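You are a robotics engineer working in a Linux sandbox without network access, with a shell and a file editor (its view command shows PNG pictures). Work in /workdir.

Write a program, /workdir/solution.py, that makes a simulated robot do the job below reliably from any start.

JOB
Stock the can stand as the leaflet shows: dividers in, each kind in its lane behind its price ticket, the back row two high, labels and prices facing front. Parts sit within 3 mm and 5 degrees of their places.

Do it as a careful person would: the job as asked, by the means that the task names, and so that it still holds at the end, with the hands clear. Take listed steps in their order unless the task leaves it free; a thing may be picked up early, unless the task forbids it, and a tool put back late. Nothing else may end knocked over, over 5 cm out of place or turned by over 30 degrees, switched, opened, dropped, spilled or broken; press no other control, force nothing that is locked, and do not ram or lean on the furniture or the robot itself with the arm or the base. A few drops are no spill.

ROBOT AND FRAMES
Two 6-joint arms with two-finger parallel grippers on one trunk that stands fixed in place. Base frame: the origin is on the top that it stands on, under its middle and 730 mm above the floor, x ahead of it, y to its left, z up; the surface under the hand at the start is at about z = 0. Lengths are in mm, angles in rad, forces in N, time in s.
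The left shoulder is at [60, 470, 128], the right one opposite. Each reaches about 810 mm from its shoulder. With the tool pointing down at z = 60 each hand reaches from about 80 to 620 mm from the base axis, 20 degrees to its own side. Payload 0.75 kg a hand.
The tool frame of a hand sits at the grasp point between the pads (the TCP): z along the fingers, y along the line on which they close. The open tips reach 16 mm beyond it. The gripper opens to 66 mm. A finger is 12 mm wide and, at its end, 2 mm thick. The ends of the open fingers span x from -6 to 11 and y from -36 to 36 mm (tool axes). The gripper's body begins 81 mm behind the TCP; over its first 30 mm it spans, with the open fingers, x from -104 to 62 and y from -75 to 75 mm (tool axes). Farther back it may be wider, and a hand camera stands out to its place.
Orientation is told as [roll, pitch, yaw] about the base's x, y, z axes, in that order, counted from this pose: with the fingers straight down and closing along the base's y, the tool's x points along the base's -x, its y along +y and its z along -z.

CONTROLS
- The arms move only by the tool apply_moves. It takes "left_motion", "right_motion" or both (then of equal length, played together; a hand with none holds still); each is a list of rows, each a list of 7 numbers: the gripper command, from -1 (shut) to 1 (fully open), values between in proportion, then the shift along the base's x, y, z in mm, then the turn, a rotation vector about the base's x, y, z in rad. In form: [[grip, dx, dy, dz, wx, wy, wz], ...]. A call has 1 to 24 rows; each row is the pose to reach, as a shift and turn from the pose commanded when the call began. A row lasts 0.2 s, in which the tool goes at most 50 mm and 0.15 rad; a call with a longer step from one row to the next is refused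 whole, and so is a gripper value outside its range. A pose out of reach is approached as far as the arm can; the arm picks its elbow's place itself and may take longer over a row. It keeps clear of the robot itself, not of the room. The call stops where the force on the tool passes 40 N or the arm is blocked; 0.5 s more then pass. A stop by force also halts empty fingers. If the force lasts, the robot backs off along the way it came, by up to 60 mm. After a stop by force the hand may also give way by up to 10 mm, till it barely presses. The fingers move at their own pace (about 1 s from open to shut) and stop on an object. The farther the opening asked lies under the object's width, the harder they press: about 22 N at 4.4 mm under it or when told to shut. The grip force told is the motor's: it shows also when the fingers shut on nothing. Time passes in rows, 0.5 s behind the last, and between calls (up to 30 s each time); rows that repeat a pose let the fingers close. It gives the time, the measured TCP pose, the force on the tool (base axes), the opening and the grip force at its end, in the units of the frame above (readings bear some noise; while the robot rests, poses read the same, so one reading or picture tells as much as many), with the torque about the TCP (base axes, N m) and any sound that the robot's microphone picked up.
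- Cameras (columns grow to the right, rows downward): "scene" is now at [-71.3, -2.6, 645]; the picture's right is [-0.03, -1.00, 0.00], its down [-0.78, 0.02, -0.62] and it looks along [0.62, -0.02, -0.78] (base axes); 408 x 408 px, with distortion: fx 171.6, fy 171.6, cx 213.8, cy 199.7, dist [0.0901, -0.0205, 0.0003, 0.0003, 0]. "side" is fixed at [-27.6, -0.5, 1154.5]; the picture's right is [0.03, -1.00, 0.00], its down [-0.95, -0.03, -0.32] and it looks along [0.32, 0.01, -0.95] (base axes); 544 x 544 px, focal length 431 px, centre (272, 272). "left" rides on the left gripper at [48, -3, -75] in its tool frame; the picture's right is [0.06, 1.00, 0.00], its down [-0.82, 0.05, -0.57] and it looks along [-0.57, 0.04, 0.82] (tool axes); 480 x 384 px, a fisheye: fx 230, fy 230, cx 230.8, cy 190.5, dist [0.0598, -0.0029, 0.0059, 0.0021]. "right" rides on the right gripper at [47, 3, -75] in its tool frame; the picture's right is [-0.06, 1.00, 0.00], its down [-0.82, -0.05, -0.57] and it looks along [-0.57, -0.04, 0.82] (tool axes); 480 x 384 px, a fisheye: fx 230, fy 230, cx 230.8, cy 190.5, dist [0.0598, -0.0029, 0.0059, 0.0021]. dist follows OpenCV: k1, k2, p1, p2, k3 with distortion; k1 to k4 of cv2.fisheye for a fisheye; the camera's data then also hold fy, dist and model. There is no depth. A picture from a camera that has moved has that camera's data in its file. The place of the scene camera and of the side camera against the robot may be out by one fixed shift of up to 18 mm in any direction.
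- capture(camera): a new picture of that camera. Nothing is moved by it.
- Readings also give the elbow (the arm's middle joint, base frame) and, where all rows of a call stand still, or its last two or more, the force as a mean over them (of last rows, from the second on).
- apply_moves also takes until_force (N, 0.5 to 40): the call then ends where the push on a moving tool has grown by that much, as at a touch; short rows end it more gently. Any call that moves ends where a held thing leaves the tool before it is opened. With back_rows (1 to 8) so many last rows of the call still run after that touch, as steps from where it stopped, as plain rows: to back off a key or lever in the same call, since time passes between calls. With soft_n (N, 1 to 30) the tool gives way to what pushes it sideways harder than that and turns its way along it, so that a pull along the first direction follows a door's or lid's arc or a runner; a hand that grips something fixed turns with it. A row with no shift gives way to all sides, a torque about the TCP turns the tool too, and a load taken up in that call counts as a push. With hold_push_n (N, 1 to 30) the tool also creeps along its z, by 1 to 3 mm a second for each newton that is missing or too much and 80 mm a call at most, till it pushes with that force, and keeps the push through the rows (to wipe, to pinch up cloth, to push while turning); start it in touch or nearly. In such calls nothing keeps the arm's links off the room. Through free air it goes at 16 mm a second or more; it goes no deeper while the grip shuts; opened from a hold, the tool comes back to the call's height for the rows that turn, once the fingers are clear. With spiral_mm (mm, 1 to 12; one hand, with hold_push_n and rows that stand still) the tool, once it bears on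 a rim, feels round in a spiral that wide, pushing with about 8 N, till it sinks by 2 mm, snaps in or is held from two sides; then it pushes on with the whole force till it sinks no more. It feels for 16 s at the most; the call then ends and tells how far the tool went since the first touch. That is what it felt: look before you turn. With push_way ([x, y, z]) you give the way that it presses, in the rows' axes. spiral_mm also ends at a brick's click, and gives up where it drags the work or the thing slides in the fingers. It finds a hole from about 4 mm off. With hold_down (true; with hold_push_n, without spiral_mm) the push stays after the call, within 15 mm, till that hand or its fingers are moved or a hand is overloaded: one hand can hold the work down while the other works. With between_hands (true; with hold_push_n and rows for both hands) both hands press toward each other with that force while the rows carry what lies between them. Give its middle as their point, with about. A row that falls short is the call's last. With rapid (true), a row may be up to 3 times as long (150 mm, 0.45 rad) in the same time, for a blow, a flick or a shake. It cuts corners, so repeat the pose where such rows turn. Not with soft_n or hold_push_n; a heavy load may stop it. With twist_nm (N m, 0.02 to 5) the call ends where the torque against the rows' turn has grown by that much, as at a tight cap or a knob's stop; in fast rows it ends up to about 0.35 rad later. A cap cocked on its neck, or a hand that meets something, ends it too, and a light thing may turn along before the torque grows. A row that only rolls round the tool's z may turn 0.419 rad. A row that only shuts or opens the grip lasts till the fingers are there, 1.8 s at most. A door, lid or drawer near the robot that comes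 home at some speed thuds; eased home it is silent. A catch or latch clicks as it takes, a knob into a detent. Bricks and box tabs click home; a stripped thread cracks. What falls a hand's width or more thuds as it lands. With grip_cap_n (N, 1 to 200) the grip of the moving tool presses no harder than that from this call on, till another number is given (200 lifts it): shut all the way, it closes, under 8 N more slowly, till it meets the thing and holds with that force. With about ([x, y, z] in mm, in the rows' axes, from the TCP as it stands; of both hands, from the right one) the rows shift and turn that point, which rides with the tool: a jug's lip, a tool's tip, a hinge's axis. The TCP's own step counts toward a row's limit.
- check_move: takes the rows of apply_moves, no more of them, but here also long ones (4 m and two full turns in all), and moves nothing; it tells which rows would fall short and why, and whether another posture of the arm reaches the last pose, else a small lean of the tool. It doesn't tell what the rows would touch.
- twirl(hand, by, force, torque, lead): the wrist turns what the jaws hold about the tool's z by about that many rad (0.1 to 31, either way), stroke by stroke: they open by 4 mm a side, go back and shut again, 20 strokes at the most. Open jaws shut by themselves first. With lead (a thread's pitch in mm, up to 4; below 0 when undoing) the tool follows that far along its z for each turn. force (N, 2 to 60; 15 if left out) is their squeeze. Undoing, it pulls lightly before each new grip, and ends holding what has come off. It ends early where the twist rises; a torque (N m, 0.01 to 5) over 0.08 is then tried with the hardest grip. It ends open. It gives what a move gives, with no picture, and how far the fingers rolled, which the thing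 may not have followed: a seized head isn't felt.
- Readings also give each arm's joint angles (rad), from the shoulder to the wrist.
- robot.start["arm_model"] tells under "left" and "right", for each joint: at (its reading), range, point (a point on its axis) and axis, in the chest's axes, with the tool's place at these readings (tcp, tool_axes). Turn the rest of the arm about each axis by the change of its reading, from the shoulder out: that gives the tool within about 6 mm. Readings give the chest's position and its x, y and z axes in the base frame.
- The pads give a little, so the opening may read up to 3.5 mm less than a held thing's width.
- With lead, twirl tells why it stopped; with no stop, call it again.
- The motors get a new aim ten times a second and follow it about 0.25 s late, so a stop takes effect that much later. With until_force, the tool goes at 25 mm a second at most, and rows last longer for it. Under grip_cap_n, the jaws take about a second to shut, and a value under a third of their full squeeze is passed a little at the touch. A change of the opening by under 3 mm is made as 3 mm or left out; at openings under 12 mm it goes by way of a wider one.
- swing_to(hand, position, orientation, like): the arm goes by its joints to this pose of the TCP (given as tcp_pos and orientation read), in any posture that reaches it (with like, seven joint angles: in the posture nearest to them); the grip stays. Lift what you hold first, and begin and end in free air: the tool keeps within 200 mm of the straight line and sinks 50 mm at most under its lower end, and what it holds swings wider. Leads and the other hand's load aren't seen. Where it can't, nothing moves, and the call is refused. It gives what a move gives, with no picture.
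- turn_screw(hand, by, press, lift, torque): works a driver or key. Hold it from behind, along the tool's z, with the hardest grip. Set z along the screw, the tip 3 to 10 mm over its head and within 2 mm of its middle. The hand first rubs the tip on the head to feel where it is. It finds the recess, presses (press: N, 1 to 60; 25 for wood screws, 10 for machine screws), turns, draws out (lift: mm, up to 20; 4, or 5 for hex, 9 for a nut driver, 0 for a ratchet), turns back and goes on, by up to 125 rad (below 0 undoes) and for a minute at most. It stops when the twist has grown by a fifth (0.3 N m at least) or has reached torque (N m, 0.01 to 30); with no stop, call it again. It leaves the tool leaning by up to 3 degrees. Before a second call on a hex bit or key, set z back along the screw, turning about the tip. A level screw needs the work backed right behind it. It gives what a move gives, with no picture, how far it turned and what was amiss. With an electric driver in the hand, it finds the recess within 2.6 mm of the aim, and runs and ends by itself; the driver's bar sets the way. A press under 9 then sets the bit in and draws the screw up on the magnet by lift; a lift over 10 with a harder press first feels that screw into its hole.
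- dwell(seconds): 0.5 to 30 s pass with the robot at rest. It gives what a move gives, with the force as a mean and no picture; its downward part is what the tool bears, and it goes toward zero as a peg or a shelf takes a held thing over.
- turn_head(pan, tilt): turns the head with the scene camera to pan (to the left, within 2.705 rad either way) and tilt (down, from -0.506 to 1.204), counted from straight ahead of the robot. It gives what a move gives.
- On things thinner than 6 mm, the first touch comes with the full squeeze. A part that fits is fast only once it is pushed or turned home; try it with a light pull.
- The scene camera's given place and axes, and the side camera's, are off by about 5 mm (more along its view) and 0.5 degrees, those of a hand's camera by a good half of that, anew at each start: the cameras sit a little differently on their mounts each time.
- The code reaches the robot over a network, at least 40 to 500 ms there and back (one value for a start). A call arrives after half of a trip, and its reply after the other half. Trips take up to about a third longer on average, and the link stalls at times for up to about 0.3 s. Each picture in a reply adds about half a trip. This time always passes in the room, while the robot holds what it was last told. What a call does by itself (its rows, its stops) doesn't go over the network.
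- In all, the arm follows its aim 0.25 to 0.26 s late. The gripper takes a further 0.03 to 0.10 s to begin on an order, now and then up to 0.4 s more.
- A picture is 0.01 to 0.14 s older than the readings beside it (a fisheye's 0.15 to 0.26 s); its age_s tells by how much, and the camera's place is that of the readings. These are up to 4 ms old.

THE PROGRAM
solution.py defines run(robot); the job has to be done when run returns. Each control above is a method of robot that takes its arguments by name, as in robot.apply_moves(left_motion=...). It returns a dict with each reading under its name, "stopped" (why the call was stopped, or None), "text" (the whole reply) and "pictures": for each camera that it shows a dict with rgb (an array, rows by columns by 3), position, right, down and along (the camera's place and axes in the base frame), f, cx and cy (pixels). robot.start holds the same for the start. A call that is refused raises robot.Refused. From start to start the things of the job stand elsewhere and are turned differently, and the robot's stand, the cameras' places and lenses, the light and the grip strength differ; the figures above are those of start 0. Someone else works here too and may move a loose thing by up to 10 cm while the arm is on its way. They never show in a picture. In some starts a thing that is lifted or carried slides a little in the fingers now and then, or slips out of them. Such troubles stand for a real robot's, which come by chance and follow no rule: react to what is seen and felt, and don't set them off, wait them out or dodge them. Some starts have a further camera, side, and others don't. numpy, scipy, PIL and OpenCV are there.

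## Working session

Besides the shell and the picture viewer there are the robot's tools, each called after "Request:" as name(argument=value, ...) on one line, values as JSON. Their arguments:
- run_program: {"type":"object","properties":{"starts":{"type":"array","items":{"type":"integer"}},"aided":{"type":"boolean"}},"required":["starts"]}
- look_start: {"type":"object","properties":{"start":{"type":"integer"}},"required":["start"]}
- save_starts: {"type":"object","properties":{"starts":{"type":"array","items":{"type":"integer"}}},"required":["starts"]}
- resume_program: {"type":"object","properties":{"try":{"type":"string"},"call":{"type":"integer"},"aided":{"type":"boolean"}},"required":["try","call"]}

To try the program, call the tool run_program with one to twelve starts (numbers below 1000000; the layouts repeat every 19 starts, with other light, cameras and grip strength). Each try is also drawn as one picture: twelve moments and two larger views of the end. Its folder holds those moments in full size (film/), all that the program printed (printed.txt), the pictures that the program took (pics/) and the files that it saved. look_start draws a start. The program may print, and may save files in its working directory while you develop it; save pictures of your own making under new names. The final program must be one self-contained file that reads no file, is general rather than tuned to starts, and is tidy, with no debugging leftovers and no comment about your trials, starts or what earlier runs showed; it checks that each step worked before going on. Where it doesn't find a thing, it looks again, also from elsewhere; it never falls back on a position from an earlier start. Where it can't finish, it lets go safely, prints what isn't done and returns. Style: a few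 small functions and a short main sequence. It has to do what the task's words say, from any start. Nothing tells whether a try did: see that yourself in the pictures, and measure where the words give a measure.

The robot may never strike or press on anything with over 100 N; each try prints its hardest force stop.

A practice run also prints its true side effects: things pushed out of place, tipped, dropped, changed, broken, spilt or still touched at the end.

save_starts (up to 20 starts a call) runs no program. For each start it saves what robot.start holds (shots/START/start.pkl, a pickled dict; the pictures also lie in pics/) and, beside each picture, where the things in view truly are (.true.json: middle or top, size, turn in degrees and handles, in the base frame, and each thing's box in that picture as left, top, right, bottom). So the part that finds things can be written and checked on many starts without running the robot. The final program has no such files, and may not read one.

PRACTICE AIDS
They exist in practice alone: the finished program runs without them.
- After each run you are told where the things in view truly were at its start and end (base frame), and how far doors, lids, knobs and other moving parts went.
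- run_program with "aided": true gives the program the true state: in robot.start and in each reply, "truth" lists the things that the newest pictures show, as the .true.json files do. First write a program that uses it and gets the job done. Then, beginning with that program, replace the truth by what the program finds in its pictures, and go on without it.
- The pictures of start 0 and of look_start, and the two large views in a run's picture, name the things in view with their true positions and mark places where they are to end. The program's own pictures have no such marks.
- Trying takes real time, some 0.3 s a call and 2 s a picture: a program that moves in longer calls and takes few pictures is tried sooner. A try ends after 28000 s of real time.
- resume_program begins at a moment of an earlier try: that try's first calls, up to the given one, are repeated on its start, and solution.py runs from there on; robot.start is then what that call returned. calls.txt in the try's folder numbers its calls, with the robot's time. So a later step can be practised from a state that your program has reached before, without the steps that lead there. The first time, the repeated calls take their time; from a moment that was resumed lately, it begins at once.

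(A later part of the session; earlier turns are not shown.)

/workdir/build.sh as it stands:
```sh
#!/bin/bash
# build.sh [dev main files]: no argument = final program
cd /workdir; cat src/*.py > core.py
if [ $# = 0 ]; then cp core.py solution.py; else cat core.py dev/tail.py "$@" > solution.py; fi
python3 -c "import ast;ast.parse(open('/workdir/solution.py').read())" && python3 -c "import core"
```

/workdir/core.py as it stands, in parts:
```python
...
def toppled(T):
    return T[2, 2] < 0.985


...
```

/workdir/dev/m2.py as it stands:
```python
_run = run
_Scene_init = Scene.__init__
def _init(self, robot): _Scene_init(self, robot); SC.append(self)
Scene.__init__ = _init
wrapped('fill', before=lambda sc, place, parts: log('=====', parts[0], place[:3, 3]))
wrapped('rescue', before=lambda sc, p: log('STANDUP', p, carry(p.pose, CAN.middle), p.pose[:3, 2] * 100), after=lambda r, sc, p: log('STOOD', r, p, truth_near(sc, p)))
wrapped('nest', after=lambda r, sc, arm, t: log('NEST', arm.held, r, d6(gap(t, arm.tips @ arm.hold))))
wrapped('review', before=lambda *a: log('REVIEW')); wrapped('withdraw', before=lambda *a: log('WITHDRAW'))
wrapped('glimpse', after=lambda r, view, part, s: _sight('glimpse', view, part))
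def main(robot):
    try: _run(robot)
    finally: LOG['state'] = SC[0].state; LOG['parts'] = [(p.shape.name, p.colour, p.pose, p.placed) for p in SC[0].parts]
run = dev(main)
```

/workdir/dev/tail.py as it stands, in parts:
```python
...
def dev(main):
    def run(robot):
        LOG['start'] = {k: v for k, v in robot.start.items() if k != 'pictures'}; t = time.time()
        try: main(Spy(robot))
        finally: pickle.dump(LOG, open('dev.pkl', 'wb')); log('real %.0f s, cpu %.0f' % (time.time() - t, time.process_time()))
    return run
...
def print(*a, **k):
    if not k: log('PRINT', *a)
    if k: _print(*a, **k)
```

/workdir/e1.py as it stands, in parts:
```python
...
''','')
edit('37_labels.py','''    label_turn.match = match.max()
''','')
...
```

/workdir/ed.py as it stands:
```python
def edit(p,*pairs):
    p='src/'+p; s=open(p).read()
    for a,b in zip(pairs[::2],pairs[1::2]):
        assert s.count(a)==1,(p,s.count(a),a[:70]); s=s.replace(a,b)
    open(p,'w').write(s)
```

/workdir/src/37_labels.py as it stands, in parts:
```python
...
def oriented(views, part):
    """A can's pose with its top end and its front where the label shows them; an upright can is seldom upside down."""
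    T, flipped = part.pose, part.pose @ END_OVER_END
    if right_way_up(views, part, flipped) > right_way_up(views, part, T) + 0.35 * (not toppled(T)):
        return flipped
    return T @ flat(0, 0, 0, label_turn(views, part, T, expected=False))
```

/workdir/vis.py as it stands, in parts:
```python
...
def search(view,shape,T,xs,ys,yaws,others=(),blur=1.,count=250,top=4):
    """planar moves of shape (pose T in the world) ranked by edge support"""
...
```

```bash
cd /workdir && python3 - <<'E'
from ed import edit
edit('37_labels.py', "+ 0.35 * (not toppled(T))", "+ 0.8 * (not toppled(T))")
E
./build.sh dev/m2.py; cat surv.py; cat dev/tail.py | head -80; ./lg 034_start80 740 830
```

```text
from load import *
import re
def surveys(run):
    """[(call, views, base)] of all surveys of a run"""
    L=load('runs/'+run); txt=open(f'runs/{run}/dev.txt').read()
    calls=sorted({int(c) for c in re.findall(r'\[(\d+) \d+s\]  found',txt)}); R=[r for r in L['views'] if 'mount' in r]
    return L,[(c,[r for r in R if r['call']<=c][-16:]) for c in calls]
def views_of(recs,keep_stand=True):
    V=[view(r) for r in recs]
    for v in V: v.around=[a for a in v.around if a[0] is STAND or (keep_stand and in_stand(a[2]))]
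    return V

_judge,_find,_SC=core.judge,core.find_parts,{}
def _j(*a):
    r=_judge(*a); _SC[r[1].tobytes()]=r[0]; return r
def find_parts(*a):
    P=_find(*a)
    for p in P: p.score=_SC[p.pose.tobytes()]
    return P
core.judge=_j

# ================= dev logging
import pickle, time, sys, os
np.set_printoptions(precision=1, suppress=True, linewidth=170)
LOG = dict(views=[], moves=[]); LF = open('dev.txt', 'w'); CLOCK = [0, 0]
def log(*a): print(f'[{CLOCK[1]} {CLOCK[0]:.0f}s]', *a, file=LF, flush=True)
def d6(v): return np.r_[v[:3], np.degrees(v[3:])]
class Spy:
    def __init__(s, r): s.r = r; s.start = r.start; s.Refused = r.Refused; s.truth = r.start.get('truth')
    def __getattr__(s, n):
        def f(**k):
            r = getattr(s.r, n)(**k); CLOCK[1] += 1; CLOCK[0] = r.get('clock', CLOCK[0]); s.truth = r.get('truth', s.truth)
            if n == 'capture':
                p = r['pictures'][k['camera']]; LOG['views'].append(dict(pic={a: b for a, b in p.items() if a != 'rgb'}, cam=k['camera'], truth=r.get('truth'), call=CLOCK[1], fits=[]))
            elif n == 'check_move': log('  check_move', 'no clear posture' not in r['text'])
            else:
                s.last = r
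                if r.get('stopped') or any(w in r['text'] for w in ('sound', 'short', 'heard', 'left the')): log('TEXT', [l for l in r['text'].split('\n') if not l.startswith(('left_', 'right_', 'chest', 'head', 'clock')) and 'allow a turn' not in l])
            return r
        return f
_look, _locate, _command, _capture = Scene.look, locate, Arm.command, Scene.capture
def shape_name(s): return {id(STAND): 'STAND', id(CAN): 'CAN', id(DIVIDER): 'DIVIDER', id(TICKET): 'TICKET'}.get(id(s), 'FINGERS')
def capture(self, camera):
    v = _capture(self, camera); v.rec = LOG['views'][-1]; v.rec['pose'] = v.pose
    v.rec['around'] = [(shape_name(s), P, g, getattr(k, 'colour', None)) for k, s, P, g in v.around]
    return v
def look(self, arm, *a, **k):
    before = arm.tips; v = _look(self, arm, *a, **k)
    v.rec.update(pose=v.pose, mount=arm.mount, opening=arm.opening, state=self.state.copy(), q=arm.q, held=arm.held and (shape_name(arm.held.shape), arm.hold, arm.held.colour))
    log('look', arm.name, 'sure' if v.sure else 'UNSURE', 'sup %.2f amt %.0f' % (v.fit.support, v.fit.amount), 'bias', d6(six(arm.bias)), 'jump', d6(gap(before, arm.tips)))
    return v
def locate(view, shape, prior, spread, *a, **k):
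    f = _locate(view, shape, prior, spread, *a, **k)
    if hasattr(view, 'rec'): view.rec['fits'].append(dict(shape=shape_name(shape), cam=view.pose, prior=prior, spread=spread, pose=f.pose, support=f.support, amount=f.amount))
    return f
def command(self, aims, *a, **k):
    q0, lag0 = self.q, self.aim - self.q
    try: _command(self, aims, *a, **k)
    finally: LOG['moves'].append(dict(arm=self.name, q0=q0, lag0=lag0, aims=aims, q=self.q, held=self.held is not None, call=CLOCK[1], opening=self.opening, force=self.robot.last[self.name + '_contact_force']))
_glide = Arm.glide
def glide(self, *goals, **k):
    _glide(self, *goals, **k); log('  glide', self.name, goals[-1][:3, 3], 'miss', d6(gap(goals[-1], self.tips)), 'op %.1f' % self.opening, 'F', self.robot.last[self.name + '_contact_force'])
Scene.look, Scene.capture, Arm.command, Arm.glide = look, capture, command, glide
def dev(main):
    def run(robot):
        LOG['start'] = {k: v for k, v in robot.start.items() if k != 'pictures'}; t = time.time()
        try: main(Spy(robot))
        finally: pickle.dump(LOG, open('dev.pkl', 'wb')); log('real %.0f s, cpu %.0f' % (time.time() - t, time.process_time()))
    return run
def truth_near(scene, part):
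    base = flat(*scene.state[:2], 0, scene.state[2]); c = carry(part.pose, (0, 0, {CAN: 44, DIVIDER: 45, TICKET: 20}[part.shape]))
    ts = [(np.linalg.norm(carry(base, t['centre']) - c), i, t) for i, t in enumerate(scene.robot.truth or [])]
    if not ts or min(ts)[0] > 30: return ''
    t = min(ts)[2]; return 'TRUE %s yaw %d tilt %d z %s' % (np.array(t['centre']), t['yaw'] + 90, t['tilt'], t['foot_top_z'][0])
def wrapped(name, after=None, before=None):
    f = globals()[name]
    def g(*a, **k):
        if before: before(*a, **k)
        r = f(*a, **k)
        if after: after(r, *a, **k)
        return r
    globals()[name] = g
SC = []
wrapped('plan', after=lambda r, sc, *a: log('NO PLAN', a[0][0]) if not r else log('PLAN', r[0], r[1].name, 'head %.0f tilt %.0f' % (heading_of(r[2]) / DEG, np.arccos(-r[2][2, 2]) / DEG), 'from', d6(six(r[0].pose))[[0, 1, 2, 5]], 'to', d6(six(r[3]))[[0, 1, 2, 5]]))
_relocate = relocate
def relocate(view, *a):
    f = _relocate(view, *a); fs = view.rec['fits']
    if fs[-1]['pose'] is not f.pose: fs[-2:] = fs[-1], fs[-2]
    elif len(fs) > 1 and fs[-2]['prior'] is fs[-1]['prior']: log(' WIDE fit wins over %.2f' % fs[-2]['support'])
    return f
_sight0 = sight
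def sight(sc, view, part, *a):
    ok = False
    try: _sight0(sc, view, part, *a); ok = True
    finally: _sight(ok, view, part)
def _sight(r, view, part, *a):
    f = view.rec['fits'][-1]; log(' sight', part, r, 'sup %.2f amt %.0f' % (f['support'], f['amount']), 'tint', tint_counts(view, part.shape, part.colour, f['pose'], part), 'pose', d6(six(f['pose'])), 'step', d6(gap(f['prior'], f['pose'])), truth_near(SC[0], part))
def _hold(r, sc, arm):
    f = LOG['views'][-1]['fits'][-1]
    log(' hold', 'sup %.2f amt %.0f op %.1f' % (f['support'], f['amount'], arm.opening), 'step', d6(gap(inv(arm.tips) @ f['prior'], inv(arm.tips) @ f['pose'])), 'pose', d6(six(arm.tips @ arm.hold)), truth_near(sc, Part(arm.held.shape, '', arm.tips @ arm.hold)))
[741] glide right [-71.7 140.8 92.3] miss [0.4 -0. 1.7 0. 0.1 -0.1] op 52.1 F [3.3, 7.5, -3.7]
[742] label 0 match 0.84
[742] hold sup 0.78 amt 134 op 52.1 step [0.4 -0.5 -0.3 0.3 0.4 -0.2] pose [-70.8 141.2 32.7 -0.4 -0.2 1.9] TRUE [225. 60. 79.] yaw 1 tilt 0 z 35.0
[742] label 0 match 0.84
[742] PUT
[743] glide right [131.1 -35. 226.3] miss [-0.8 -0.6 -2.9 -0.5 0.1 0.4] op 52.1 F [-7.3, -5.8, -5.1]
[744] label -1 match 0.84
[744] hold sup 0.70 amt 134 op 52.1 step [-0.1 -0.5 0.2 0.3 0. -0.2] pose [131.5 -35.7 162.6 -0.6 0. 0.4] TRUE [428. -117. 205.] yaw 0 tilt 0 z 161.0
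[745] glide right [131.1 -33.7 210.4] miss [-0.3 -0.1 -0.7 -0.3 -0.1 -0.1] op 52.1 F [-4.8, -3.5, -4.4]
[746] label -1 match 0.84
[746] hold sup 0.70 amt 134 op 52.1 step [-0. -0.6 0. 0.3 -0. -0.2] pose [131.4 -33. 148. -0.3 -0.1 -0.1] TRUE [428. -114. 190.] yaw 0 tilt 0 z 146.0
[746] sight red can glimpse sup 0.79 amt 37 tint [31 31] pose [131.6 -32.2 53.1 -0. -0. -1.2] step [0.1 0.4 0.1 -0. -0. 0. ] 
[747] nudge [0.1 0.8] did [0.6 1.7 0.6 0.4 -0.2 0.1] at [132. -31.3 148.6 0. -0.3 -0. ] Fz 2.0
[748] nudge [-0.4 -0.6] did [-0.6 -1.5 -1.2 -0.4 0.2 -0. ] at [131.3 -32.7 147.4 -0.3 -0. -0. ] Fz -1.8
[749] nudge [0.1 0.6] did [0.3 2. 0.6 0.5 -0.2 0.2] at [131.6 -30.8 148.1 0.2 -0.2 0.2] Fz 1.3
[750] nudge [-0.1 -1.1] did [-0.3 -1.7 -1.1 -0.5 0.3 -0.4] at [131.3 -32.4 146.9 -0.3 0.1 -0.2] Fz -3.2
[751] dip 11.0 did [0.4 0.7 -7.2 -0.4 0.6 0.2] at [131.7 -31.8 139.8 -0.7 0.7 -0. ] Fz 2.0
[752] label -1 match 0.85
[752] hold sup 0.74 amt 134 op 52.1 step [-0.1 -0.5 -0.3 0.3 -0.3 -0.2] pose [131.8 -31.9 140.1 -0.4 0.6 -0. ] TRUE [429. -113. 182.] yaw 0 tilt 1 z 1
[753] dip -12 did [-0.7 -0.1 14.2 0.9 -1.3 -0.2] at [131. -32. 154.3 0.5 -0.7 -0.3] Fz -4.8
[754] glide right [131.3 -33.1 226.1] miss [0.4 0.5 0.2 -0. -0.1 -0.2] op 52.1 F [-1.9, -0.4, -0.3]
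[755] glide right [131.3 -33.1 210.1] miss [-0.1 -0.6 0.2 0.2 0. 0.1] op 52.1 F [-6.3, -4.8, -4.7]
[756] label -1 match 0.84
[756] hold sup 0.70 amt 134 op 52.1 step [0.3 -0.5 0.4 0.3 0.5 -0.2] pose [131.3 -32.6 148.6 -0.3 0.2 0.2] TRUE [428. -114. 191.] yaw 0 tilt 1 z 147.0
[756] sight red can glimpse sup 0.80 amt 37 tint [28 29] pose [131.5 -32.1 53.1 -0.1 -0. -1.2] step [-0.1 0. 0. -0. -0. 0. ] 
[757] dip 12.7 did [1.4 0.1 -5.4 -0.3 0.3 0. ] at [132.7 -32.5 143.2 -0.6 0.5 0.3] Fz 3.0
[758] dip -12 did [-1.1 -0.2 13.5 0.7 -1.2 0. ] at [131.7 -32.8 156.6 0.1 -0.7 0.3] Fz -5.5
[759] glide right [131. -33.5 226.6] miss [0.9 -1. 0.1 -0.3 -0.2 0. ] op 52.1 F [-1.4, -1.7, 0.0]
[760] glide right [131. -33.5 210.6] miss [0.3 1.1 -0.8 0.1 0. -0.2] op 52.1 F [3.1, 2.5, 2.0]
[761] label -1 match 0.84
[761] hold sup 0.71 amt 134 op 52.1 step [0.2 -0.5 -0.2 0.3 0.2 -0.2] pose [131.7 -31. 148.3 -0. 0.1 -0.2] TRUE [428. -113. 191.] yaw -1 tilt 1 z 146.
[761] sight red can glimpse sup 0.76 amt 42 tint [25 26] pose [131.5 -32. 53.2 -0.1 -0. -1.2] step [-0. 0.1 0.1 -0. -0. 0. ] 
[762] nudge [-0.1 -0.7] did [-1.3 -2.4 -1.5 -0.5 0.1 0.4] at [130.4 -33.4 146.8 -0.6 0.2 0.2] Fz -3.8
[763] nudge [1. 1.3] did [1.3 1.3 0.5 0.3 -0.1 -0.3] at [131.7 -32.1 147.4 -0.3 0.1 -0.1] Fz 1.1
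[764] dip 11.5 did [0.3 1.9 -4.5 0.2 0.4 -0. ] at [132. -30.2 142.9 -0.2 0.6 -0.1] Fz 3.4
[765] dip -12 did [-1.7 1.1 16. 1.1 -1.3 -0.1] at [130.3 -29.1 158.9 1. -0.7 -0.2] Fz -0.8
[766] glide right [131. -33.3 226.5] miss [-0.3 1. 1.4 0.4 -0.2 0. ] op 52.1 F [-2.3, -2.3, -1.4]
[767] glide right [131. -33.3 210.5] miss [-0.4 -0.3 -0.4 0.1 -0.1 0. ] op 52.1 F [-5.8, -4.5, -4.0]
[768] label -1 match 0.84
[768] hold sup 0.69 amt 134 op 52.1 step [-0.2 -0.5 0.1 0.3 -0.2 -0.2] pose [131.3 -32.1 148.4 0.2 -0.1 -0. ] TRUE [428. -114. 191.] yaw -1 tilt 1 z 1
[768] sight red can glimpse sup 0.80 amt 38 tint [28 29] pose [131.6 -32.1 53.2 -0.1 -0.1 -1.2] step [0.1 -0.1 0. -0. -0. 0. ] 
[769] dip 12.5 did [0.2 -0.1 -9. -0.7 0.9 -0. ] at [131.5 -32.2 139.3 -0.5 0.8 -0. ] Fz -1.7
[770] label 0 match 0.84
[770] hold sup 0.70 amt 134 op 52.1 step [0.2 -0.3 -0.4 0.2 0. -0.1] pose [130.9 -32.4 139.7 -0.4 0.9 -0. ] TRUE [428. -113. 182.] yaw -1 tilt 1 z 137
[771] dip -12 did [-0.8 -0. 14.6 0.9 -1.3 0. ] at [130.1 -32.4 154.3 0.4 -0.4 0. ] Fz -3.0
[772] glide right [131.3 -33.1 226.3] miss [0. -0.8 1. -0. 0. -0.2] op 52.1 F [-1.2, -0.6, -0.9]
[773] glide right [131.3 -33.1 210.3] miss [-0.4 0.3 -1.3 0.2 0.1 -0. ] op 52.1 F [-6.8, -4.3, -4.1]
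[774] label -1 match 0.84
[774] hold sup 0.71 amt 134 op 52.1 step [-0.2 -0.6 0.4 0.3 -0. -0.2] pose [131.9 -31.4 147.4 0.2 -0.1 -0. ] TRUE [428. -113. 190.] yaw 0 tilt 1 z 145
[774] sight red can glimpse sup 0.79 amt 39 tint [27 28] pose [131.6 -32.1 53.3 -0.1 -0.1 -1.2] step [-0. -0. 0. -0. -0. 0.] 
[775] nudge [-0.5 -1. ] did [-0.7 -1.1 -1.1 -0.4 0.3 0.2] at [131.2 -32.5 146.4 -0.2 0.2 0.1] Fz -2.8
[776] dip 10.5 did [0.8 0. -6.7 -0.4 0.6 0. ] at [132. -32.5 139.7 -0.7 0.8 0.2] Fz 2.2
[777] label -1 match 0.84
[777] hold sup 0.71 amt 134 op 52.1 step [0. -0.5 -0.4 0.3 -0.2 -0.2] pose [131.5 -32.7 139.8 -0.5 0.8 0.1] TRUE [429. -113. 182.] yaw 0 tilt 1 z 137.
[778] dip -12 did [-1.8 0.1 13.5 0.8 -1. 0.2] at [129.7 -32.6 153.4 0.2 -0.2 0.3] Fz -8.7
[779] glide right [131.2 -33. 226.2] miss [1.7 0.5 1.4 0. -0.3 0. ] op 52.1 F [-1.5, -0.2, -0.1]
[780] glide right [131.2 -33. 210.2] miss [-0.3 -0.4 -1.5 -0.1 0.2 0.1] op 52.1 F [-3.9, -2.4, -3.6]
[781] label -1 match 0.84
[781] hold sup 0.69 amt 134 op 52.1 step [-0.2 -0.6 0.3 0.3 -0. -0.2] pose [131.4 -32.5 147.3 -0.1 0.1 0.1] TRUE [428. -114. 189.] yaw 0 tilt 0 z 145.
[781] sight red can glimpse sup 0.80 amt 36 tint [30 30] pose [131.6 -32.2 53.3 -0.1 -0.1 -1.2] step [0. -0. 0. -0. -0. 0.] 
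[782] nudge [0.5 0.9] did [-1. 0.7 0.4 0.1 0.1 0.1] at [130.4 -31.8 147.6 0. 0.2 0.2] Fz -0.6
[783] nudge [1.4 0.3] did [2.1 -0.3 -0.1 -0.1 -0.3 -0.4] at [132.5 -32.1 147.5 -0.1 -0.1 -0.2] Fz -2.9
[784] nudge [-0.4 0.5] did [-0.2 0.2 -0.1 -0. 0. -0. ] at [132.3 -31.9 147.4 -0.1 -0.1 -0.2] Fz -1.7
[785] dip 11.5 did [1.2 1.1 -4.6 -0.1 0.3 0.1] at [133.4 -30.8 142.9 -0.2 0.2 -0.1] Fz 0.6
[786] dip -12 did [-2.5 0. 15.3 0.9 -1.1 0.2] at [131. -30.8 158.2 0.7 -0.9 0.1] Fz -5.1
[787] glide right [131.1 -33.3 226.3] miss [-0.8 0. 2.7 0.3 -0.1 -0.1] op 52.1 F [-1.9, -2.6, -1.1]
[788] glide right [131.1 -33.3 210.3] miss [0.1 0.4 -0.6 -0. -0. 0.3] op 52.1 F [-6.5, -4.1, -4.6]
[789] label -1 match 0.84
[789] hold sup 0.70 amt 134 op 52.1 step [0.2 -0.7 0.2 0.3 0.3 -0.2] pose [131.8 -31.6 148.2 -0.2 0. 0.3] TRUE [428. -113. 191.] yaw 0 tilt 0 z 146.0
[789] sight red can glimpse sup 0.77 amt 42 tint [27 28] pose [131.6 -32.3 53.3 -0.1 -0.1 -1.2] step [-0. -0.1 0. -0. -0. 0. ] 
[790] nudge [-1.2 -0.4] did [-1.4 -0.1 -0.2 0. 0.5 -0.1] at [130.4 -31.7 148. -0.2 0.6 0.2] Fz -5.6
[791] dip 12.1 did [0.3 0.6 -5.7 -0.2 0.8 -0.4] at [130.8 -31.1 142.4 -0.4 1.4 -0.2] Fz 3.6
[792] dip -12 did [-1.2 -0.5 14.5 0.8 -1.3 0. ] at [129.5 -31.6 156.9 0.4 0.1 -0.1] Fz -7.5
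[793] glide right [130.9 -33.7 226.6] miss [0.2 -0.4 1.3 -0. -0.1 -0.3] op 52.1 F [-2.0, -2.1, -1.7]
[794] glide right [130.9 -33.7 210.6] miss [-0.8 0.3 0.4 0.4 -0.2 0.2] op 52.1 F [-4.6, -2.6, -1.2]
[795] label 0 match 0.84
[795] hold sup 0.69 amt 134 op 52.1 step [-0.6 -0.4 -0.5 0.3 -0.9 -0.2] pose [130.6 -31.5 149.9 1.2 -0.4 0.2] TRUE [427. -113. 192.] yaw 0 tilt 1 z 14
[795] sight red can glimpse sup 0.81 amt 40 tint [26 27] pose [131.5 -32.3 53.4 -0.1 -0.1 -1.2] step [-0. -0. 0. -0. -0. -0.] 
[796] nudge [1.3 -1.2] did [1.2 -1.7 -2.6 -0.5 0.1 -0.3] at [131.8 -33.2 147.3 0.7 -0.3 -0.1] Fz -4.1
[797] dip 11.4 did [0.7 0.8 -4.1 -0.1 0.4 -0. ] at [132.5 -32.4 143.2 0.6 0.1 -0.1] Fz 2.0
[798] dip -12 did [-2. -0.7 14.1 0.6 -1.1 0.2] at [130.5 -33.1 157.3 1.2 -1. 0.1] Fz -7.4
[799] glide right [131.3 -33. 225.9] miss [-0.2 -0.7 2.4 0.1 -0. 0.2] op 52.1 F [-2.2, -2.4, -1.0]
[800] glide right [131.3 -33. 209.9] miss [-0.4 0.4 -2.1 -0.2 0.3 -0.1] op 52.1 F [-2.5, -2.9, -1.5]
[801] label -1 match 0.84
[801] hold sup 0.67 amt 134 op 52.1 step [0.3 -0.6 0.3 0.3 0.6 -0.2] pose [131.1 -32.2 146.3 -0.8 0.4 -0.2] TRUE [428. -113. 189.] yaw -1 tilt 1 z 144
[801] sight red can glimpse sup 0.81 amt 38 tint [34 34] pose [131.6 -32.3 53.4 -0.1 -0.1 -1.2] step [0. -0. 0. -0. -0. 0.] 
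[802] nudge [0.1 1. ] did [0.3 1.1 0.9 0.2 -0. 0.1] at [131.4 -31.1 147.2 -0.5 0.4 -0. ] Fz -1.9
[803] dip 11.3 did [1.7 0.5 -4.2 -0.2 0.1 0. ] at [133.2 -30.6 143. -0.7 0.5 -0. ] Fz 1.9
[804] dip -12 did [-1.3 0.2 13.6 0.8 -1.1 0.2] at [131.9 -30.4 156.6 0.1 -0.7 0.2] Fz -7.4
[805] glide right [131. -33.5 226.3] miss [0.3 0.5 1.7 0.1 -0.5 0. ] op 52.1 F [-1.2, -0.3, -5.8]
[806] glide right [131. -33.5 210.3] miss [-0.1 0.3 1.9 0.3 -0.3 0. ] op 52.1 F [-5.2, -4.5, -4.3]
[807] label -1 match 0.84
[807] hold sup 0.74 amt 134 op 52.1 step [-0.3 -0.8 -0.2 0.4 -0.3 -0.3] pose [132. -31.6 151.2 0.6 -0.6 0. ] TRUE [428. -113. 193.] yaw -1 tilt 1 z 14
[807] sight red can glimpse sup 0.78 amt 42 tint [25 26] pose [131.5 -32.3 53.5 -0.1 -0.1 -1.2] step [-0. 0. 0. -0. -0. -0.] 
[808] nudge [-1.1 -1.2] did [-0. -1.6 -1.5 -0.4 0.4 -0.4] at [131.9 -33.2 149.6 0.2 -0.2 -0.4] Fz -4.1
[809] nudge [-1. 0.1] did [-1.8 0.5 0.1 0. 0.1 0.5] at [130.1 -32.7 149.7 0.2 -0.1 0.2] Fz -2.9
[810] dip 13.8 did [0.9 0.4 -9.9 -0.6 0.9 0.1] at [131.1 -32.3 139.8 -0.4 0.8 0.3] Fz 1.1
[811] label 0 match 0.84
[811] hold sup 0.71 amt 134 op 52.1 step [0.1 -0.6 -0.3 0.4 -0. -0.3] pose [131. -32.5 139.9 -0.4 0.8 0.2] TRUE [428. -113. 182.] yaw 0 tilt 1 z 137.0
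[812] dip -12 did [-1.5 -0.6 10.7 0.5 -0.9 0.3] at [129.5 -33.1 150.6 0.1 -0.1 0.5] Fz -7.3
[813] glide right [131.3 -33. 225.9] miss [-0.8 -1.3 1.7 -0.1 -0.1 0.2] op 52.1 F [-4.6, -2.6, -5.5]
[814] glide right [131.3 -33. 209.9] miss [0.8 0.6 -2.6 -0.3 0.4 -0. ] op 52.1 F [-4.6, -3.0, -2.6]
[815] label -1 match 0.84
[815] hold sup 0.67 amt 135 op 52.1 step [-0.1 -0.9 0.2 0.5 0. -0.4] pose [131.9 -31.7 146.4 -0.3 0.4 -0. ] TRUE [429. -113. 188.] yaw -1 tilt 1 z 144
[815] sight red can glimpse sup 0.82 amt 38 tint [30 31] pose [131.7 -32.4 53.5 -0.1 -0.1 -1.2] step [0.1 -0.1 0. -0. -0. -0. ] 
[816] nudge [0.5 -0.3] did [0.2 0.3 -0.3 0.1 -0.1 0.1] at [132.2 -31.4 146.1 -0.2 0.3 0.1] Fz -0.1
[817] nudge [0.3 -0.5] did [0.4 -0.5 -0.3 -0.1 0. -0.3] at [132.5 -31.9 145.9 -0.3 0.3 -0.2] Fz -2.4
[818] dip 10.0 did [1. 0.3 -2.7 -0.1 0.1 0.1] at [133.5 -31.6 143.2 -0.5 0.5 -0.1] Fz 3.5
[819] dip -12 did [-1.1 -0.4 12.3 0.7 -1.1 0.1] at [132.4 -32. 155.5 0.3 -0.7 -0. ] Fz -4.8
[820] glide right [131.2 -33.3 226. ] miss [0.3 -0.1 1.3 -0.2 -0.2 -0.2] op 52.1 F [-3.6, -2.6, -1.7]
[821] glide right [131.2 -33.3 210. ] miss [1. 0.9 -0. 0.1 -0. -0. ] op 52.1 F [0.2, -0.3, 0.2]
[822] label -1 match 0.84
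[822] hold sup 0.67 amt 134 op 52.1 step [0. -1. 0.3 0.5 0.1 -0.4] pose [132.8 -31.3 148.4 -0.1 0. -0.1] TRUE [429. -113. 191.] yaw -1 tilt 0 z 146.0
[822] sight red can glimpse sup 0.80 amt 41 tint [28 29] pose [131.6 -32.5 53.5 -0.1 -0.1 -1.2] step [-0. -0.1 0. -0. -0. 0. ] 
[823] nudge [-1.9 -0.4] did [-2.6 0.2 -1.5 0. 0.6 -0. ] at [130.2 -31.1 146.9 -0. 0.6 -0.1] Fz -2.0
[824] dip 11.0 did [1.2 0.7 -4.5 -0.1 0.2 0.1] at [131.4 -30.4 142.4 -0.1 0.8 0.1] Fz 3.3
[825] dip -12 did [-0.4 -0.2 12.8 0.7 -1.2 0. ] at [131. -30.7 155.2 0.6 -0.4 0.1] Fz -4.2
[826] glide right [131. -33.7 226.3] miss [-0.4 -1.2 0.8 -0.3 -0.3 -0. ] op 52.1 F [-3.7, -2.7, -3.1]
[826] NEST red can False [0.1 0.1 28.8 -0.3 -0.3 -0. ]
[827] glide right [130.7 -34.9 242.1] miss [-0.9 0.8 -0.2 0.2 0.3 0.2] op 52.1 F [-4.4, -3.5, -1.5]
[828] glide right [130.9 -35.3 226.3] miss [0.7 -0.2 0.4 -0.2 -0.1 0.1] op 52.1 F [-0.2, -0.3, -1.8]
[829] label -1 match 0.83
[829] hold sup 0.68 amt 135 op 52.1 step [-0.5 -1. 0.2 0.6 -0.5 -0.4] pose [132.5 -34.2 165.5 0.3 -0.3 0.1] TRUE [429. -116. 208.] yaw -1 tilt 1 z 163
[830] glide right [131.1 -33.6 210.2] miss [0.9 -0. -1. 0.2 0.1 0. ] op 52.1 F [-4.6, -3.0, -2.4]
```

```bash
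cd /workdir && cat src/40_arm.py
```

```text
# ---------------------------------------------------------------- the arms

JOINTS = [0, 1, 3, 4, 5, 6]
FINGERTIPS = pose((3.4, 0, 15))
OPEN, SHUT, WRIST, STRETCH = 66.0, 0.0, 200.0, 601.0
MAST = np.linspace((0, 0, 0), (-50, 0, 500), 40)


class Trouble(Exception):
    """A step did not work."""


class Upset(Trouble):
    """Things are no longer as the step needs them, so that trying it again is of no use."""


class Arm:
    """One arm. Its readings are corrected by offsets that the pictures of the stand teach."""

    def __init__(self, robot, name, state, own):
        self.robot, self.name, self.state, self.own = robot, name, state, own
        model = robot.start["arm_model"][name]
        chest = frame(robot.start["chest position"], robot.start["chest axes"])
        self.q = self.zero = np.array(model["at"])[JOINTS]
        self.limits = np.array(model["range"])[JOINTS].T
        self.points = carry(chest, np.array(model["point"])[JOINTS])
        axes = np.array(model["axis"])[JOINTS] @ chest[:3, :3].T
        self.axes = axes / np.linalg.norm(axes, axis=1, keepdims=True)
        self.tool = chest @ frame(model["tcp"], model["tool_axes"])
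        self.side = 1 if name == "left" else -1
        self.slack, self.bias, self.berth = 0.1, np.eye(4), 30.0
        self.grip, self.held, self.hold, self.parked = OPEN, None, None, False
        self.mount = inv(self.read(robot.start) @ FINGERTIPS) @ View(robot.start["pictures"][name]).pose
        self.aim = self.q + self.trail(self.q)[0]

    def chain(self, q):
        """The TCP's pose in the base frame at these joint angles, and its Jacobian."""
        T, points, axes = np.eye(4), [], []
        for point, axis, turn in zip(self.points, self.axes, q - self.zero):
            points.append(carry(T, point))
            axes.append(T[:3, :3] @ axis)
            joint = pose(point, axis * turn)
            joint[:3, 3] -= joint[:3, :3] @ point
            T = T @ joint
        T = T @ self.tool
        return T, np.vstack([np.cross(axes, T[:3, 3] - points).T, np.transpose(axes)])

    def solve(self, T, q):
        """The joint angles near q that bring the TCP nearest to a pose in the base frame."""
        scale = np.array([1, 1, 1, 200, 200, 200])
        for _ in range(30):
            now, jacobian = self.chain(q)
            miss, jacobian = gap(now, T) * scale, jacobian * scale[:, None]
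            if np.abs(miss).max() < 0.02:
                break
            step = np.linalg.solve(jacobian.T @ jacobian + 25 * np.eye(6), jacobian.T @ miss)
            q = np.clip(q + step * min(1, 0.4 / np.abs(step).max()), *self.limits)
            q[2] = max(q[2], 0.22)
        return q

    def read(self, reply):
        turn = Rotation.from_euler("xyz", reply[self.name + "_orientation"]).as_rotvec()
        T = pose(reply[self.name + "_tcp_pos"], turn) @ DOWN
        self.q = self.solve(T, np.array(reply[self.name + "_joint angles"])[JOINTS])
        self.opening = round(reply[self.name + "_opening"], 1)
        return T

    def offsets(self, state):
        """The base's pose, the joints' offsets and the fingertips' pose on the TCP."""
        own = state[self.own]
        return flat(state[0], state[1], 0, state[2]), own[:6], FINGERTIPS @ pose(own[6:9], own[9:])

    def modelled(self, state):
        base, joints, tips = self.offsets(state)
        return base @ self.chain(self.q + joints)[0] @ tips

    @property
    def tips(self):
        """The fingertips' true pose."""
        return self.modelled(self.state) @ self.bias

    @property
    def shoulder(self):
        return carry(self.offsets(self.state)[0], self.points[1])

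    def wrist(self, tips):
        """The line from the shoulder to the wrist when the fingertips are at this pose."""
        return carry(tips, (0, 0, -WRIST - FINGERTIPS[2, 3])) - self.shoulder

    def off_mast(self, tips):
        """How far the gripper's body stays from the mast of the robot's head when the fingertips are at this pose."""
        return BODY.distance(carry(inv(tips) @ self.offsets(self.state)[0], MAST)).min()

    def joints_along(self, path):
        """The joint readings at which the fingertips are at each pose of a path, short of a straight elbow."""
        base, joints, tips = self.offsets(self.state)
        goals = [self.q]
        for T in path:
            wrist = self.wrist(T)
            T = moved(T, wrist * min(0.0, STRETCH / np.linalg.norm(wrist) - 1))
            goals.append(self.solve(inv(base) @ T @ inv(tips @ self.bias), goals[-1] + joints) - joints)
        return goals[1:]

    def trail(self, q):
        """How far each joint trails its aim because of the arm's weight, and because of friction."""
        _, upper, lower, twist, wrist, _ = -self.chain(q)[1][2] / 500
        load = bool(self.held and self.held.shape is CAN)
        shoulder = 13.4 * lower + 18.7 * wrist - (31.5 + 3.1 * load) * upper - 3
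        weight = 0, shoulder, -(8.6 + 4.3 * load) * lower - 4 * wrist, 12.3 * twist, 9.8 * wrist, 0
        friction = 2.7, max(6, 12 + (16.9 + 2.4 * load) * upper - 13.9 * lower), 7.7, 3.6, 4.5, 3.5
        return np.array([weight, friction]) / 1000

    def drive(self, goals, free=True):
        """Takes the joints through their goals; what they miss by corrects later moves, if the hand is 'free'."""
        q, lead, aims = self.q, self.aim - self.q - self.trail(self.q)[0], []
        for goal in goals:
            weight, friction = self.trail(goal)
            share = np.clip((np.abs(goal - q) - 0.0003) / (0.2 * friction), 0, 1)
            q, lead = goal, lead + share * (np.sign(goal - q) * friction - lead)
            aims.append(q + weight + lead)
        self.command(aims + aims[-1:] * 2 + [q + weight + lead * (0, 1, 0, 0, 0, 0)])
        if free:
            self.aim = self.aim + 0.6 * np.clip(self.q - q, -self.slack, self.slack)
            self.slack = max(0.008, 0.7 * self.slack)

    def command(self, aims, rest=1):
        """Plays joint aims as rows."""
        poses = [self.chain(self.aim)[0]]
        for aim in aims:
            poses += between(poses[-1], self.chain(aim)[0], 48.0)
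        poses += poses[-1:] * rest
        self.aim = aims[-1]
        for first in range(0, len(poses) - 1, 24):
            self.play([gap(poses[first], T) for T in poses[first + 1:first + 25]])

    def rows(self, steps):
        return {self.name + "_motion": [[self.grip / 33 - 1, *map(float, step)] for step in steps]}

    def play(self, steps):
        reply = self.robot.apply_moves(**self.rows(steps))
        self.read(reply)
        stopped, short = reply["stopped"] or "", "out of reach" in reply["text"]
        if stopped or short:
            self.aim, self.slack = self.q + self.trail(self.q)[0], 0.1
        if self.held and (self.opening < 1.0 or "left the tool" in stopped):
            self.lose()
        if short:
            self.berth += 10 * ("robot's body" in reply["text"])
            raise Upset(f"the {self.name} hand fell short of where it was sent")
        if stopped:
            raise Trouble(f"the {self.name} arm was {stopped}")

    def clear_of_body(self, q):
        """Whether the robot finds that the arm does not meet its own body at these joint angles."""
        step = gap(self.chain(self.aim)[0], self.chain(q + self.trail(q)[0])[0])
        return "no clear posture" not in self.robot.check_move(**self.rows([step]))["text"]

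    def lose(self):
        part, self.held = self.held, None
        part.missing = True
        raise Upset(f"the {part} is not in the {self.name} hand")

    def glide(self, *goals, pace=30.0, free=True):
        """Moves the fingertips through poses along straight lines, and slows down toward the last."""
        path = [self.tips]
        for goal in goals:
            path += between(path[-1], goal, pace)
        path.insert(-1, moved(path[-2], 0.7 * gap(path[-2], path[-1])))
        self.drive(self.joints_along(path[1:]), free)

    def dip(self, depth, free=True):
        """Lowers the hand a little with the shoulder alone, so that it does not slide on what it meets."""
        self.drive([self.q + (0, -depth / self.chain(self.q)[1][2, 1], 0, 0, 0, 0)], free)

    def swing(self, T, depth):
        """How far a dip takes a point at T sideways: it circles the shoulder, and the arm gives outward a little."""
        x, y, z = T[:3, 3] - self.shoulder
        out = np.hypot(x, y)
        return np.array([x, y]) / out * (depth * z / out + 0.9)

    def fine_step(self, point, shift, turn=0.0, depth=0.0):
        """The joint step that shifts and turns a frame of the hand with the wrist, and lowers it with the shoulder."""
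        base, joints, _ = self.offsets(self.state)
        tcp, jacobian = self.chain(self.q + joints)
        flow, axes = jacobian[:3].T @ base[:3, :3].T, jacobian[3:].T @ base[:3, :3].T
        flow = flow + np.cross(axes, (self.tips @ point - base @ tcp)[:3, 3])
        level, shoulder = np.vstack([flow[:, :2].T, axes[:, 2]]), -depth / flow[1, 2]
        return np.array([0, shoulder, 0, *np.linalg.solve(level[:, 3:], [*shift, turn] - shoulder * level[:, 1])])

    def nudge(self, shift, turn, point):
        self.drive([self.q + self.fine_step(point, shift, turn)])

    def feel(self, shift, sway, depth):
        """Shifts and lowers the part in the hand, and meanwhile takes it slowly along a swaying path."""
        shares = np.minimum(1, np.arange(1, len(sway) + 1) / 9)
        self.drive([self.q + self.fine_step(self.hold, share * shift + aside, depth=share * depth)
                    for share, aside in zip(shares, sway)], free=False)

    def settle(self, goal, within, point=np.eye(4), height=3.5):
        """Corrects until the frame 'point' of the hand is about that near (mm) to the goal, sideways and in height."""
        far = 0
        for _ in range(7):
            miss = gap(self.tips @ point, goal)
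            far += np.linalg.norm(miss[:3]) > 7
            if far > 3:
                raise Trouble(f"the {self.name} hand does not get to where it is sent")
            if np.hypot(*miss[:2]) > 4.5 or abs(miss[2]) > 10 or np.hypot(*miss[3:5]) > 1.8 * DEG:
                self.glide(goal @ inv(point), pace=12.0)
            elif abs(miss[2]) > height:
                self.dip(-0.8 * miss[2])
            elif np.hypot(*miss[:2]) > within or abs(miss[5]) > within * DEG:
                self.nudge(0.85 * miss[:2], miss[5], point)
            else:
                return

    def set_grip(self, opening):
        if opening != self.grip:
            self.grip = opening
            self.command([self.aim], rest=2 + int(abs(opening - self.opening) / 13))
```

```bash
cd /workdir && grep -n "CAN_FOOT\|BACK_FLOOR" src/20_shapes.py | head -5; cat > t99.py <<'E'
# dab heights per nest
import re,sys,glob
for f in sorted(sum((glob.glob(f'runs/{r}_start*/dev.txt') for r in sys.argv[1:]),[])):
    hs=[];armed=False;out=[];last=None
    for l in open(f):
        if 'glimpse' in l: armed=True
        m=re.search(r'dip ([\d.]+) did \[[^\]]*\] at \[\s*(\S+)\s+(\S+)\s+([\d.]+)',l)
        if m and armed and float(m[1])>7.5: hs.append('%.1f'%(float(m[4])-141)); armed=False; last=1
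        elif last and ' hold ' in l:
            m=re.search(r'pose \[\s*(\S+)\s+(\S+)\s+([\d.]+)',l); z=re.search(r' z ([\d.]+)',l)
            hs[-1]+='(%.1f%s)'%(float(m[3])-141,'' if not z else '/%.0f'%(float(z[1])-141)); last=None
        elif 'dip -12' in l: last=None
        if 'NEST' in l: out.append(' '.join(hs)+(' OK' if 'True' in l else ' FAIL')); hs=[]
    print(f.split('/')[1],' | '.join(out))
E
python3 t99.py 030 031 032 034
```

```text
5:LIP_TOP, FRONT_FLOOR, RAIL_TOP, BACK_FLOOR, WALL_TOP = 27.1, 17.4, 60.6, 52.9, 100.1
7:CAN_RADIUS, CAN_HEIGHT, CAN_FOOT, TICKET_HEIGHT = 26.5, 88.0, 4.0, 40.0
111:    back = [(RAIL_BACK, BACK_FLOOR), (WALL_FRONT, BACK_FLOOR)]
127:    inside = [(WALL_FRONT, BACK_FLOOR), (WALL_FRONT, WALL_TOP)] + wall[3:] + [(0.3, LIP_TOP)]
030_start19 
030_start22 
031_start49 
031_start50 -3.2(-2.9/-4) OK | -0.8 -1.7(-1.2) -0.2 -0.9(-0.5) 0.0 0.7 -0.1 0.6 0.3 -2.9(-2.5) OK | -0.5 0.2 -2.7(-2.9/-4) OK
031_start51 
031_start52  OK | -139.8(-106.3/-106) 1.0 0.2 -0.8 0.6 0.9 0.9 0.6 1.0 0.5 -2.5(-2.2/-4) OK | -2.5(-2.3/-4) OK
031_start53 
031_start54 
032_start55 0.7 0.8 -2.4(-2.4) OK | 0.6 -3.0(-2.6/-4) OK | -3.1(-2.8/-4) OK | 1.3 1.6 1.4 1.6 1.1 -2.1(-1.6/-4) 1.1 1.3 0.8 1.6 -1.8(-1.7/-4) OK
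032_start56 -2.4(-2.3/-4) OK | -140.2(-106.1/-107) -139.3(-106.5/-108) -139.5(-106.9/-108) -139.4(-105.8/-107) -139.3(-107.1/-108) -3.0(-2.7/-4) OK | 0.1 -3.0(-2.9) OK | 0.6 -2.7(-2.8/-4) OK
032_start57 -0.4 0.6 -3.0(-3.1) OK | 0.3 -2.9(-2.3/-4) OK | 0.7 -2.2(-2.1) OK | 0.0 0.1 0.4 -0.1 -3.6(-3.0/-4) OK
032_start58 0.4 -3.4(-2.7) OK | -2.7(-2.2/-4) OK | -0.2 -3.4(-3.4/-4) OK | -2.5(-2.3/-4) OK
032_start60 -0.8 -1.3(-1.0/-2) -1.2(-1.0/-2) -3.8(-3.6/-4) OK | 0.7 -2.8(-2.6) OK | -2.8(-2.6/-4) OK
032_start61 0.2 -3.2(-2.6) OK | 1.3 -2.2(-2.4/-4) OK | 1.2 -2.0(-2.0/-4) OK | 1.1 -2.3(-2.2/-4) OK
034_start72 -2.6(-2.7) OK | 0.1 -2.6(-2.1/-4) OK | -3.5(-3.3/-4) OK | 0.9 -3.0(-2.7/-4) OK
034_start73 0.2 -3.1(-3.1) OK | -3.2(-2.5/-4) OK | -3.2(-3.4) OK | -2.2(-2.2/-4) OK
034_start74 -1.8(-2.1) OK | -3.4(-2.3/-4) OK | -0.4 -2.4(-2.5) OK | 1.2 -2.4(-2.2/-4) OK
034_start75 -2.7(-2.9) OK | -2.6(-2.3/-4) OK | -0.9(-0.4/-1) -1.0(-0.5/-2) -3.2(-2.8/-4) OK | 0.3 0.1 0.8 0.6 0.4 0.6 0.5 0.5 0.3 0.2 -2.7(-2.4/-4) OK
034_start76 0.5 -2.4(-2.6) OK | 0.4 -2.9(-2.8/-4) OK | -2.6(-2.2) OK | -3.6(-3.5/-4) OK
034_start77 0.4 -2.9(-3.8) OK | -3.0(-2.4/-4) OK | -2.5(-2.2) OK | 0.5 -1.9(-2.0/-4) OK
034_start79 
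034_start80 0.3 -3.1(-3.0) OK | -1.2(-0.9/-4) 2.2 1.9 -1.7(-1.3/-4) -1.3(-1.2/-4) 1.9 1.4 2.2 2.0 -1.2(-1.1/-4) 2.2 1.4 FAIL | 2.0 1.9 2.0 -1.3(-1.4/-4) -1.1(-1.4/-4) -86.4(-109.1/-108) 1.9 -2.0(-1.8/-4) OK | -1.3(-0.9/-4) -1.5(-0.9/-4) -1.5(-0.8/-4) 1.4 1.3 -1.8(-1.0/-4) -1.6(-0.9/-4) 1.9 1.7 1.1 1.6 -1.9(-1.2/-4) FAIL | -1.3(-1.2/-4) -1.4(-1.1/-4) -1.4(-1.2/-4) -1.4(-0.9/-4) 0.7 1.7 1.3 1.6 1.0 1.9 1.6 -1.9(-1.2/-4) FAIL | -1.9(-1.8/-4) OK | -2.1(-2.0/-4) OK
```

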